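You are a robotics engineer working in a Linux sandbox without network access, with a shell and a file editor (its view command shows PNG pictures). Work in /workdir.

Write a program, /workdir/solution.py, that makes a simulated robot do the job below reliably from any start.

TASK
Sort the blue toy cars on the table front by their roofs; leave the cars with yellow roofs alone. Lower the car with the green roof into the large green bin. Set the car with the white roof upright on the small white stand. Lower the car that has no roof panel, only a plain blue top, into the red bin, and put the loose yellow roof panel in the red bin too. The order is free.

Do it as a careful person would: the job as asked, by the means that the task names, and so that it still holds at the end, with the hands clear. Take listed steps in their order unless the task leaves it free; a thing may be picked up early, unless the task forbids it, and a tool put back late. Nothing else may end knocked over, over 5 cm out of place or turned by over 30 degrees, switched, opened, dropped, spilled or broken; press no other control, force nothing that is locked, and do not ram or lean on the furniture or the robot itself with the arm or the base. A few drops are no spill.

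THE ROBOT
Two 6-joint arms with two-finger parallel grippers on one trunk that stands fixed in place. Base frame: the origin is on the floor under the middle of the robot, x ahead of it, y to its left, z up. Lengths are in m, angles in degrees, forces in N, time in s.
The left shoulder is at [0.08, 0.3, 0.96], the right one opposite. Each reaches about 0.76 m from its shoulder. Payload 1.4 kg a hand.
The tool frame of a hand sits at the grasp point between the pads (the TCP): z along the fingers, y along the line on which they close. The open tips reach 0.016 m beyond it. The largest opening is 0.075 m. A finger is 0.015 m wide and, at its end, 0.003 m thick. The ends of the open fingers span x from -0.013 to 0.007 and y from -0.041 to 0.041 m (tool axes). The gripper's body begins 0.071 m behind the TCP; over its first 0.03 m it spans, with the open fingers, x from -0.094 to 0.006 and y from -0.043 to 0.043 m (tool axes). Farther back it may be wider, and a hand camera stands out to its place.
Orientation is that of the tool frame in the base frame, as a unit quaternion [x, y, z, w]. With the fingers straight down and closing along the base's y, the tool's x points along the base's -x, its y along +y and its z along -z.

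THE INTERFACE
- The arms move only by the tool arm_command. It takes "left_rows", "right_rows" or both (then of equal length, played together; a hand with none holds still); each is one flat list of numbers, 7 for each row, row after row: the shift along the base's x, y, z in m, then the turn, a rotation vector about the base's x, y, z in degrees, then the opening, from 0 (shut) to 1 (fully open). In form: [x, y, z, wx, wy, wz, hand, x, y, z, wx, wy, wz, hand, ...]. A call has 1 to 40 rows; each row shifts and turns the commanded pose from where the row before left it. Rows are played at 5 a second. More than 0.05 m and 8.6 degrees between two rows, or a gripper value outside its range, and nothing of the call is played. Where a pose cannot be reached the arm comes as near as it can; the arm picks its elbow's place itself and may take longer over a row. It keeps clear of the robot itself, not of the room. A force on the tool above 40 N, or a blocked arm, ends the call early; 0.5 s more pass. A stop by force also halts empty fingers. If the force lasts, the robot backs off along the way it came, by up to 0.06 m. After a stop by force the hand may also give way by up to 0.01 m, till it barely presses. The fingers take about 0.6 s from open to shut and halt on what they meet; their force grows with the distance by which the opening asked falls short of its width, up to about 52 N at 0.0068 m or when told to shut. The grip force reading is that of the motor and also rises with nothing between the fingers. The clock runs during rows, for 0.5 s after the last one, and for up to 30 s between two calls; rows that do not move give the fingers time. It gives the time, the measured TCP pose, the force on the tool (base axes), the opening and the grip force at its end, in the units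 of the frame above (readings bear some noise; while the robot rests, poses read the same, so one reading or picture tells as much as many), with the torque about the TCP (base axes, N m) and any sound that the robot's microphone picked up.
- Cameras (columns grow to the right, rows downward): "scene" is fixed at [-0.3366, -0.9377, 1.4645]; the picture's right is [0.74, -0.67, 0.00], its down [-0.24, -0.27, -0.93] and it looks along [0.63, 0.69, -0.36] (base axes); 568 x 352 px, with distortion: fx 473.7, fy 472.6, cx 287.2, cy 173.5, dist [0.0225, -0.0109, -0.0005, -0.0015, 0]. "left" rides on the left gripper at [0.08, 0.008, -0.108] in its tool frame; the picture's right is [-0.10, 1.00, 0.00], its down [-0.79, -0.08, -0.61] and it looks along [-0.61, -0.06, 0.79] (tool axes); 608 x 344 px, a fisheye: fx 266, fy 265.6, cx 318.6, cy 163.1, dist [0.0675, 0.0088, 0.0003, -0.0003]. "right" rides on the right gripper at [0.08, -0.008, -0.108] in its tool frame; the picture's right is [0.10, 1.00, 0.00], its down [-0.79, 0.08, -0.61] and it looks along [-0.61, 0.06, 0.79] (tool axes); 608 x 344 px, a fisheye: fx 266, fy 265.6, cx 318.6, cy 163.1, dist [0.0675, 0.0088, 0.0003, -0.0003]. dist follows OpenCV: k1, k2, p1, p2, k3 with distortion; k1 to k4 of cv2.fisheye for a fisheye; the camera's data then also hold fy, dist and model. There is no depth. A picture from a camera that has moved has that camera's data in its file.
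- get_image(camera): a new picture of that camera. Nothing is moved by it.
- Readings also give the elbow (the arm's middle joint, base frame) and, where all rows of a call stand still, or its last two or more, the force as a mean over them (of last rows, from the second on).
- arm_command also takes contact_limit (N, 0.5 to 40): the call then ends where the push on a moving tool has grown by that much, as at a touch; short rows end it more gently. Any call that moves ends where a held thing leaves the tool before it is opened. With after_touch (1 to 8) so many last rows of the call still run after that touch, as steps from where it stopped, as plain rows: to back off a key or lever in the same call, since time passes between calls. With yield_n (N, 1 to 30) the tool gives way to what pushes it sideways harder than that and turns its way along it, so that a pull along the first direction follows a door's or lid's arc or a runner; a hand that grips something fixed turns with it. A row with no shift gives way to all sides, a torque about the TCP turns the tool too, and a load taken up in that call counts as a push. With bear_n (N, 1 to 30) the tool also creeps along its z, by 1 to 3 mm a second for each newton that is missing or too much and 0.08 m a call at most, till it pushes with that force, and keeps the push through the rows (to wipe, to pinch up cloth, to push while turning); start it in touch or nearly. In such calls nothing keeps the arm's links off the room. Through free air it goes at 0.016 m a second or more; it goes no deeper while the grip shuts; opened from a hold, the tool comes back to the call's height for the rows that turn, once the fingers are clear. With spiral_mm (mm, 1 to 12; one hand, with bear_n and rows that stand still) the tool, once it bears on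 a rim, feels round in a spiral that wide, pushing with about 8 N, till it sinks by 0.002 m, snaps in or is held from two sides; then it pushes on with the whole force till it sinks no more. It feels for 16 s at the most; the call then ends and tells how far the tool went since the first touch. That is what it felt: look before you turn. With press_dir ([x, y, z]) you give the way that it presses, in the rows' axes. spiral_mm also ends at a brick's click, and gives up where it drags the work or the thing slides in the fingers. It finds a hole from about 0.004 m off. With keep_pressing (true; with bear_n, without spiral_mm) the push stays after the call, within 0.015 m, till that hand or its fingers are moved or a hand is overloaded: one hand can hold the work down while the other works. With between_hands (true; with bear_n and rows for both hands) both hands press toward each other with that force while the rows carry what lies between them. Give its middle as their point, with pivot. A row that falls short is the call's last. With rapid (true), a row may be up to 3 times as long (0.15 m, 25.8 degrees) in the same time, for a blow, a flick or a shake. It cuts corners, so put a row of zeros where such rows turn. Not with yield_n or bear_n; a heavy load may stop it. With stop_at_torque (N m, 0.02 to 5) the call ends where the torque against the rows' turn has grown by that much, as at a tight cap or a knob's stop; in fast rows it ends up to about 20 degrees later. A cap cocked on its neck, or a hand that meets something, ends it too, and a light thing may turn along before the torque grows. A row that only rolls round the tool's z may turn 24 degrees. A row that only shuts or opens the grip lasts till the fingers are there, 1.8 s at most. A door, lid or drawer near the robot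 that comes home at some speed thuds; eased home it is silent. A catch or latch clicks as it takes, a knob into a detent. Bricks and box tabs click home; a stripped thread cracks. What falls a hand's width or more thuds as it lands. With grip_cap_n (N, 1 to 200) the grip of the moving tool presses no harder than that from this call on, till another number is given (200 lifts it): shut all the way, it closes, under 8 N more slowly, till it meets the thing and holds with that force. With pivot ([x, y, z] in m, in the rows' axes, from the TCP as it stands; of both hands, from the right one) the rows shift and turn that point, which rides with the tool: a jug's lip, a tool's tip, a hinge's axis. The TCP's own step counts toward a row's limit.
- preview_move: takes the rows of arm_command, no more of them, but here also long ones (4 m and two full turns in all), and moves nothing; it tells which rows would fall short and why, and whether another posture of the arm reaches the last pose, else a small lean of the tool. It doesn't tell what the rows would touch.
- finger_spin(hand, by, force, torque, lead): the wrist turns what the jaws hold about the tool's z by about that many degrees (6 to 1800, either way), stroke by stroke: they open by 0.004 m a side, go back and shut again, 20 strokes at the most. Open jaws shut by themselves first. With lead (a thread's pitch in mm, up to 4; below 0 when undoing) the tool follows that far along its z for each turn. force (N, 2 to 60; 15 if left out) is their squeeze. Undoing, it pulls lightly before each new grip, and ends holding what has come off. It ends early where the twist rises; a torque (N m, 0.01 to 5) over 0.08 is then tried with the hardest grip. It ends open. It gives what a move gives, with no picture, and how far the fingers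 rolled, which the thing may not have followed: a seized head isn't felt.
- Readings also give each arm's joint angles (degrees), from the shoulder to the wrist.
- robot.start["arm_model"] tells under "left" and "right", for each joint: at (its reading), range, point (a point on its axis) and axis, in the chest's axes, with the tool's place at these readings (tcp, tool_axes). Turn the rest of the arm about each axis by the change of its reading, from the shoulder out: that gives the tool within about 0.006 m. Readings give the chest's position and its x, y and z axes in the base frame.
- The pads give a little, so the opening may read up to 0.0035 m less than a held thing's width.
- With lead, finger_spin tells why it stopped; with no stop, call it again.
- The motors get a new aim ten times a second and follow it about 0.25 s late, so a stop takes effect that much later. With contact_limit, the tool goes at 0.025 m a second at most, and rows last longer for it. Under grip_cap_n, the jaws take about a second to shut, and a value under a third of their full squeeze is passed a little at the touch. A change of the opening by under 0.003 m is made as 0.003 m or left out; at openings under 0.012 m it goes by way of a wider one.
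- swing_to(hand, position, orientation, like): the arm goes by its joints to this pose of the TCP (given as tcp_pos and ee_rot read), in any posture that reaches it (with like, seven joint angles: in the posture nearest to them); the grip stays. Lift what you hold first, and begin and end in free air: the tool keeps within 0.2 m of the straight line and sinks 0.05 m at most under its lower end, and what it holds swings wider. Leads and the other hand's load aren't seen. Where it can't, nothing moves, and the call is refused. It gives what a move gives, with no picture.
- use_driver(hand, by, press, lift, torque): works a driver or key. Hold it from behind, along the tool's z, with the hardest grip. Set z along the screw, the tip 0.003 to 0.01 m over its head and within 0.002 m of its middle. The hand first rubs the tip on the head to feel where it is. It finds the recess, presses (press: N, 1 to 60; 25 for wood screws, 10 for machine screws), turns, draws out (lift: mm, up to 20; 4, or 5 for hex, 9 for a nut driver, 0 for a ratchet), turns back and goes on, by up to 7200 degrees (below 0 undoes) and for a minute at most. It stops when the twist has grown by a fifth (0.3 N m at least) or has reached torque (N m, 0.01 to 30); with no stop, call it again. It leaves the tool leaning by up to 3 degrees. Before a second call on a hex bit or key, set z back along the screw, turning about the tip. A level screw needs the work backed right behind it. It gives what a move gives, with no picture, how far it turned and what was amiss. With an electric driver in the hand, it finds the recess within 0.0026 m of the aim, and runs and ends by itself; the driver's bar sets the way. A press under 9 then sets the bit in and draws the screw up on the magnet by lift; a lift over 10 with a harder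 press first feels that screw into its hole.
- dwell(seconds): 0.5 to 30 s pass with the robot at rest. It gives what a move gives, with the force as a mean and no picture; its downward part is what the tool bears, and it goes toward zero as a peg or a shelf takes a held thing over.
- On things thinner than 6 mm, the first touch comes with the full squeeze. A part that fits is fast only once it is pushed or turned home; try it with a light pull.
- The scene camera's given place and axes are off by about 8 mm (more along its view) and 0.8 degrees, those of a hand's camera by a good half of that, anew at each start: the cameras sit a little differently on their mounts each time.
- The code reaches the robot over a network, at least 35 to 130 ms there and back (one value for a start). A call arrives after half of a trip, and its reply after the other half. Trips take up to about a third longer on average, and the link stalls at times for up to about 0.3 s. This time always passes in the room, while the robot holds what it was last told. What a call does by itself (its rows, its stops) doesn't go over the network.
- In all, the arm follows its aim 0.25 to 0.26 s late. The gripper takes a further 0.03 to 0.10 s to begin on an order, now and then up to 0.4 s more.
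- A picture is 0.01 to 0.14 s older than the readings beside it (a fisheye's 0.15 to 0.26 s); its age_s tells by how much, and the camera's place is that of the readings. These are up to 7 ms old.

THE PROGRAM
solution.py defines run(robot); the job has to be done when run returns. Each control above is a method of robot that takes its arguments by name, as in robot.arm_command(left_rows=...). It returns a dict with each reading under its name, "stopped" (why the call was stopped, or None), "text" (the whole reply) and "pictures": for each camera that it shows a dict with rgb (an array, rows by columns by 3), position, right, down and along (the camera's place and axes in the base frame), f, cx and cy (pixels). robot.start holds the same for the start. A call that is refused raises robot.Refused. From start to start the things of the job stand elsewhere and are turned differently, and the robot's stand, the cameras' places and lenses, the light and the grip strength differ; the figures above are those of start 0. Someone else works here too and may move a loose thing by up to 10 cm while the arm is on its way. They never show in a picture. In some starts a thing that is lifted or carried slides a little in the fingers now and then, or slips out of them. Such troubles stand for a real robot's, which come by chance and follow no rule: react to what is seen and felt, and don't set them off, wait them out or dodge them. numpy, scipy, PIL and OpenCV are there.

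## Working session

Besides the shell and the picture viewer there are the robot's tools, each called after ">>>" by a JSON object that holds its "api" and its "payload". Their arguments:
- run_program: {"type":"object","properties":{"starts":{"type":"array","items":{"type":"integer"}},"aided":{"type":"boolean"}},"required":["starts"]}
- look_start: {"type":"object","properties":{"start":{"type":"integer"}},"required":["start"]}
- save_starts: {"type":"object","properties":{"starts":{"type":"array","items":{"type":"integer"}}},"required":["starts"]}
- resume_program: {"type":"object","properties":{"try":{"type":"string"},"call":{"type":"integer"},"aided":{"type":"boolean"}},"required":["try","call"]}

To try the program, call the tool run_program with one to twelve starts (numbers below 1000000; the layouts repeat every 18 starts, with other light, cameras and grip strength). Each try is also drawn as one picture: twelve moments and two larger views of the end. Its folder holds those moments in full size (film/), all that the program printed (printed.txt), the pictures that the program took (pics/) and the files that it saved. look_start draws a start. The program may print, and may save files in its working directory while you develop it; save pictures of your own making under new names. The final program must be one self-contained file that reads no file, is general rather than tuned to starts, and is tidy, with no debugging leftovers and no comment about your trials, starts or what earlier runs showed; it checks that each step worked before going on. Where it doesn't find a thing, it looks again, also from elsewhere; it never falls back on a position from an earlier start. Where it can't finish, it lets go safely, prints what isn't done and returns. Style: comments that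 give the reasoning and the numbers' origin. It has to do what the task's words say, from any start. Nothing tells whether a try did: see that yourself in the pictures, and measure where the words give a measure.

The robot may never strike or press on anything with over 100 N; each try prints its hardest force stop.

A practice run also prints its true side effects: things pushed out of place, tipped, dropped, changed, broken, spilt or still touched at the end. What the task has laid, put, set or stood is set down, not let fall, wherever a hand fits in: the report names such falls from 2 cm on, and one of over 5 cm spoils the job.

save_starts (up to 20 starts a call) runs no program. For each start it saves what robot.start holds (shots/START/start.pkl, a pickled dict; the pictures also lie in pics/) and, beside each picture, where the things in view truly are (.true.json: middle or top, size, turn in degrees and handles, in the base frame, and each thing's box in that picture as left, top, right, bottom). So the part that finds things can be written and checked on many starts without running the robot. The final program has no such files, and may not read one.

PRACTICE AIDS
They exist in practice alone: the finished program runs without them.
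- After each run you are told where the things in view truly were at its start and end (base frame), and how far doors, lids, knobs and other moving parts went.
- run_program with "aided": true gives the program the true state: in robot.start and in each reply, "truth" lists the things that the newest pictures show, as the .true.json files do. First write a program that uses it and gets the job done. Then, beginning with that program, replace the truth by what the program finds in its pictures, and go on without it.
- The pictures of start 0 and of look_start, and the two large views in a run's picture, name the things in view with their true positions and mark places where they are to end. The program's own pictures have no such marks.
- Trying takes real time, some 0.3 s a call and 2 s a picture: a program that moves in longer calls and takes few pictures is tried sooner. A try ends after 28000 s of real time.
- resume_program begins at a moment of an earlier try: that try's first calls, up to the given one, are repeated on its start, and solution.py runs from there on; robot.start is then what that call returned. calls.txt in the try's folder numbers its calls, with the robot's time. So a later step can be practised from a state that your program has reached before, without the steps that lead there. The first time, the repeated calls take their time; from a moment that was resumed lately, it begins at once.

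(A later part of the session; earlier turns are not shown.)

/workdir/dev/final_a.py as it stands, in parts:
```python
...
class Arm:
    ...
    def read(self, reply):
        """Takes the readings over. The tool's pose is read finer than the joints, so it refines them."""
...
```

View /workdir/v/a.png

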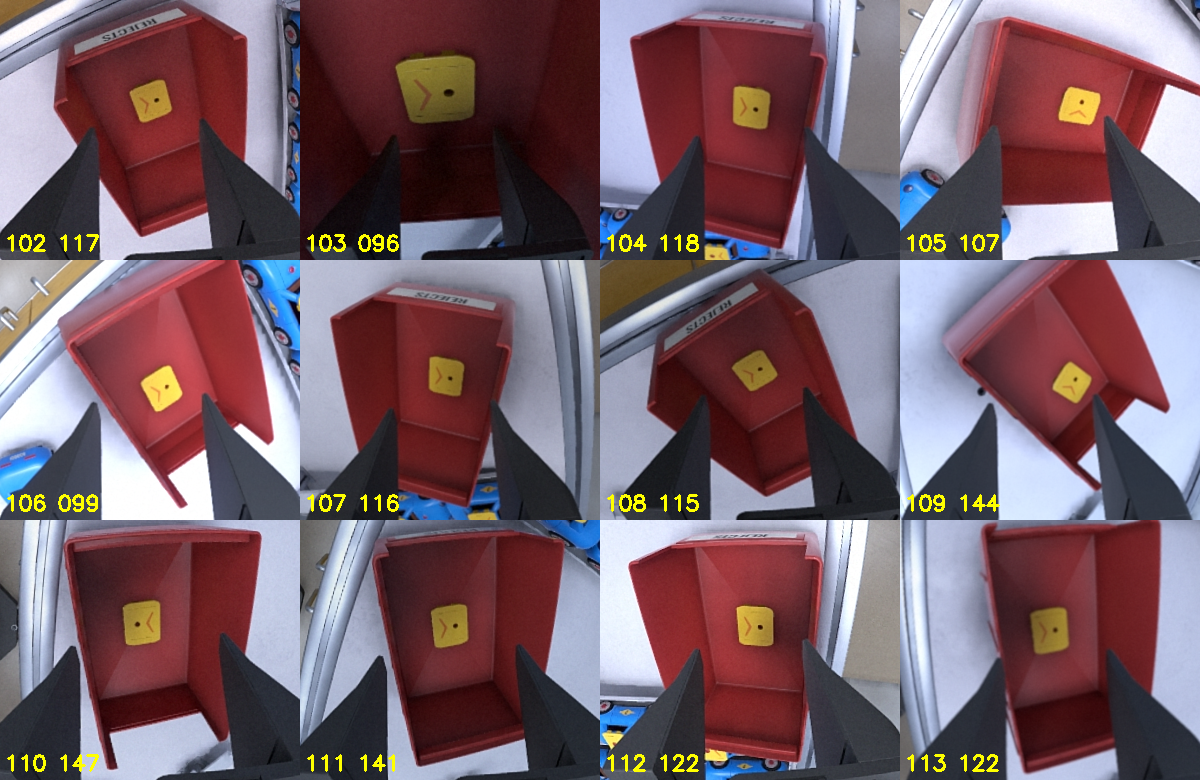

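```bash
cd /workdir && cmp solution.py dev/final_a.py && echo same && python3 -c "import ast;ast.parse(open('solution.py').read());print('parses')" && wc -l solution.py && grep -nE "open\(|truth|pickle|imwrite|np\.load|\.save\(" solution.py; echo "grep done"
```

```text
same
parses
1777 solution.py
grep done
```

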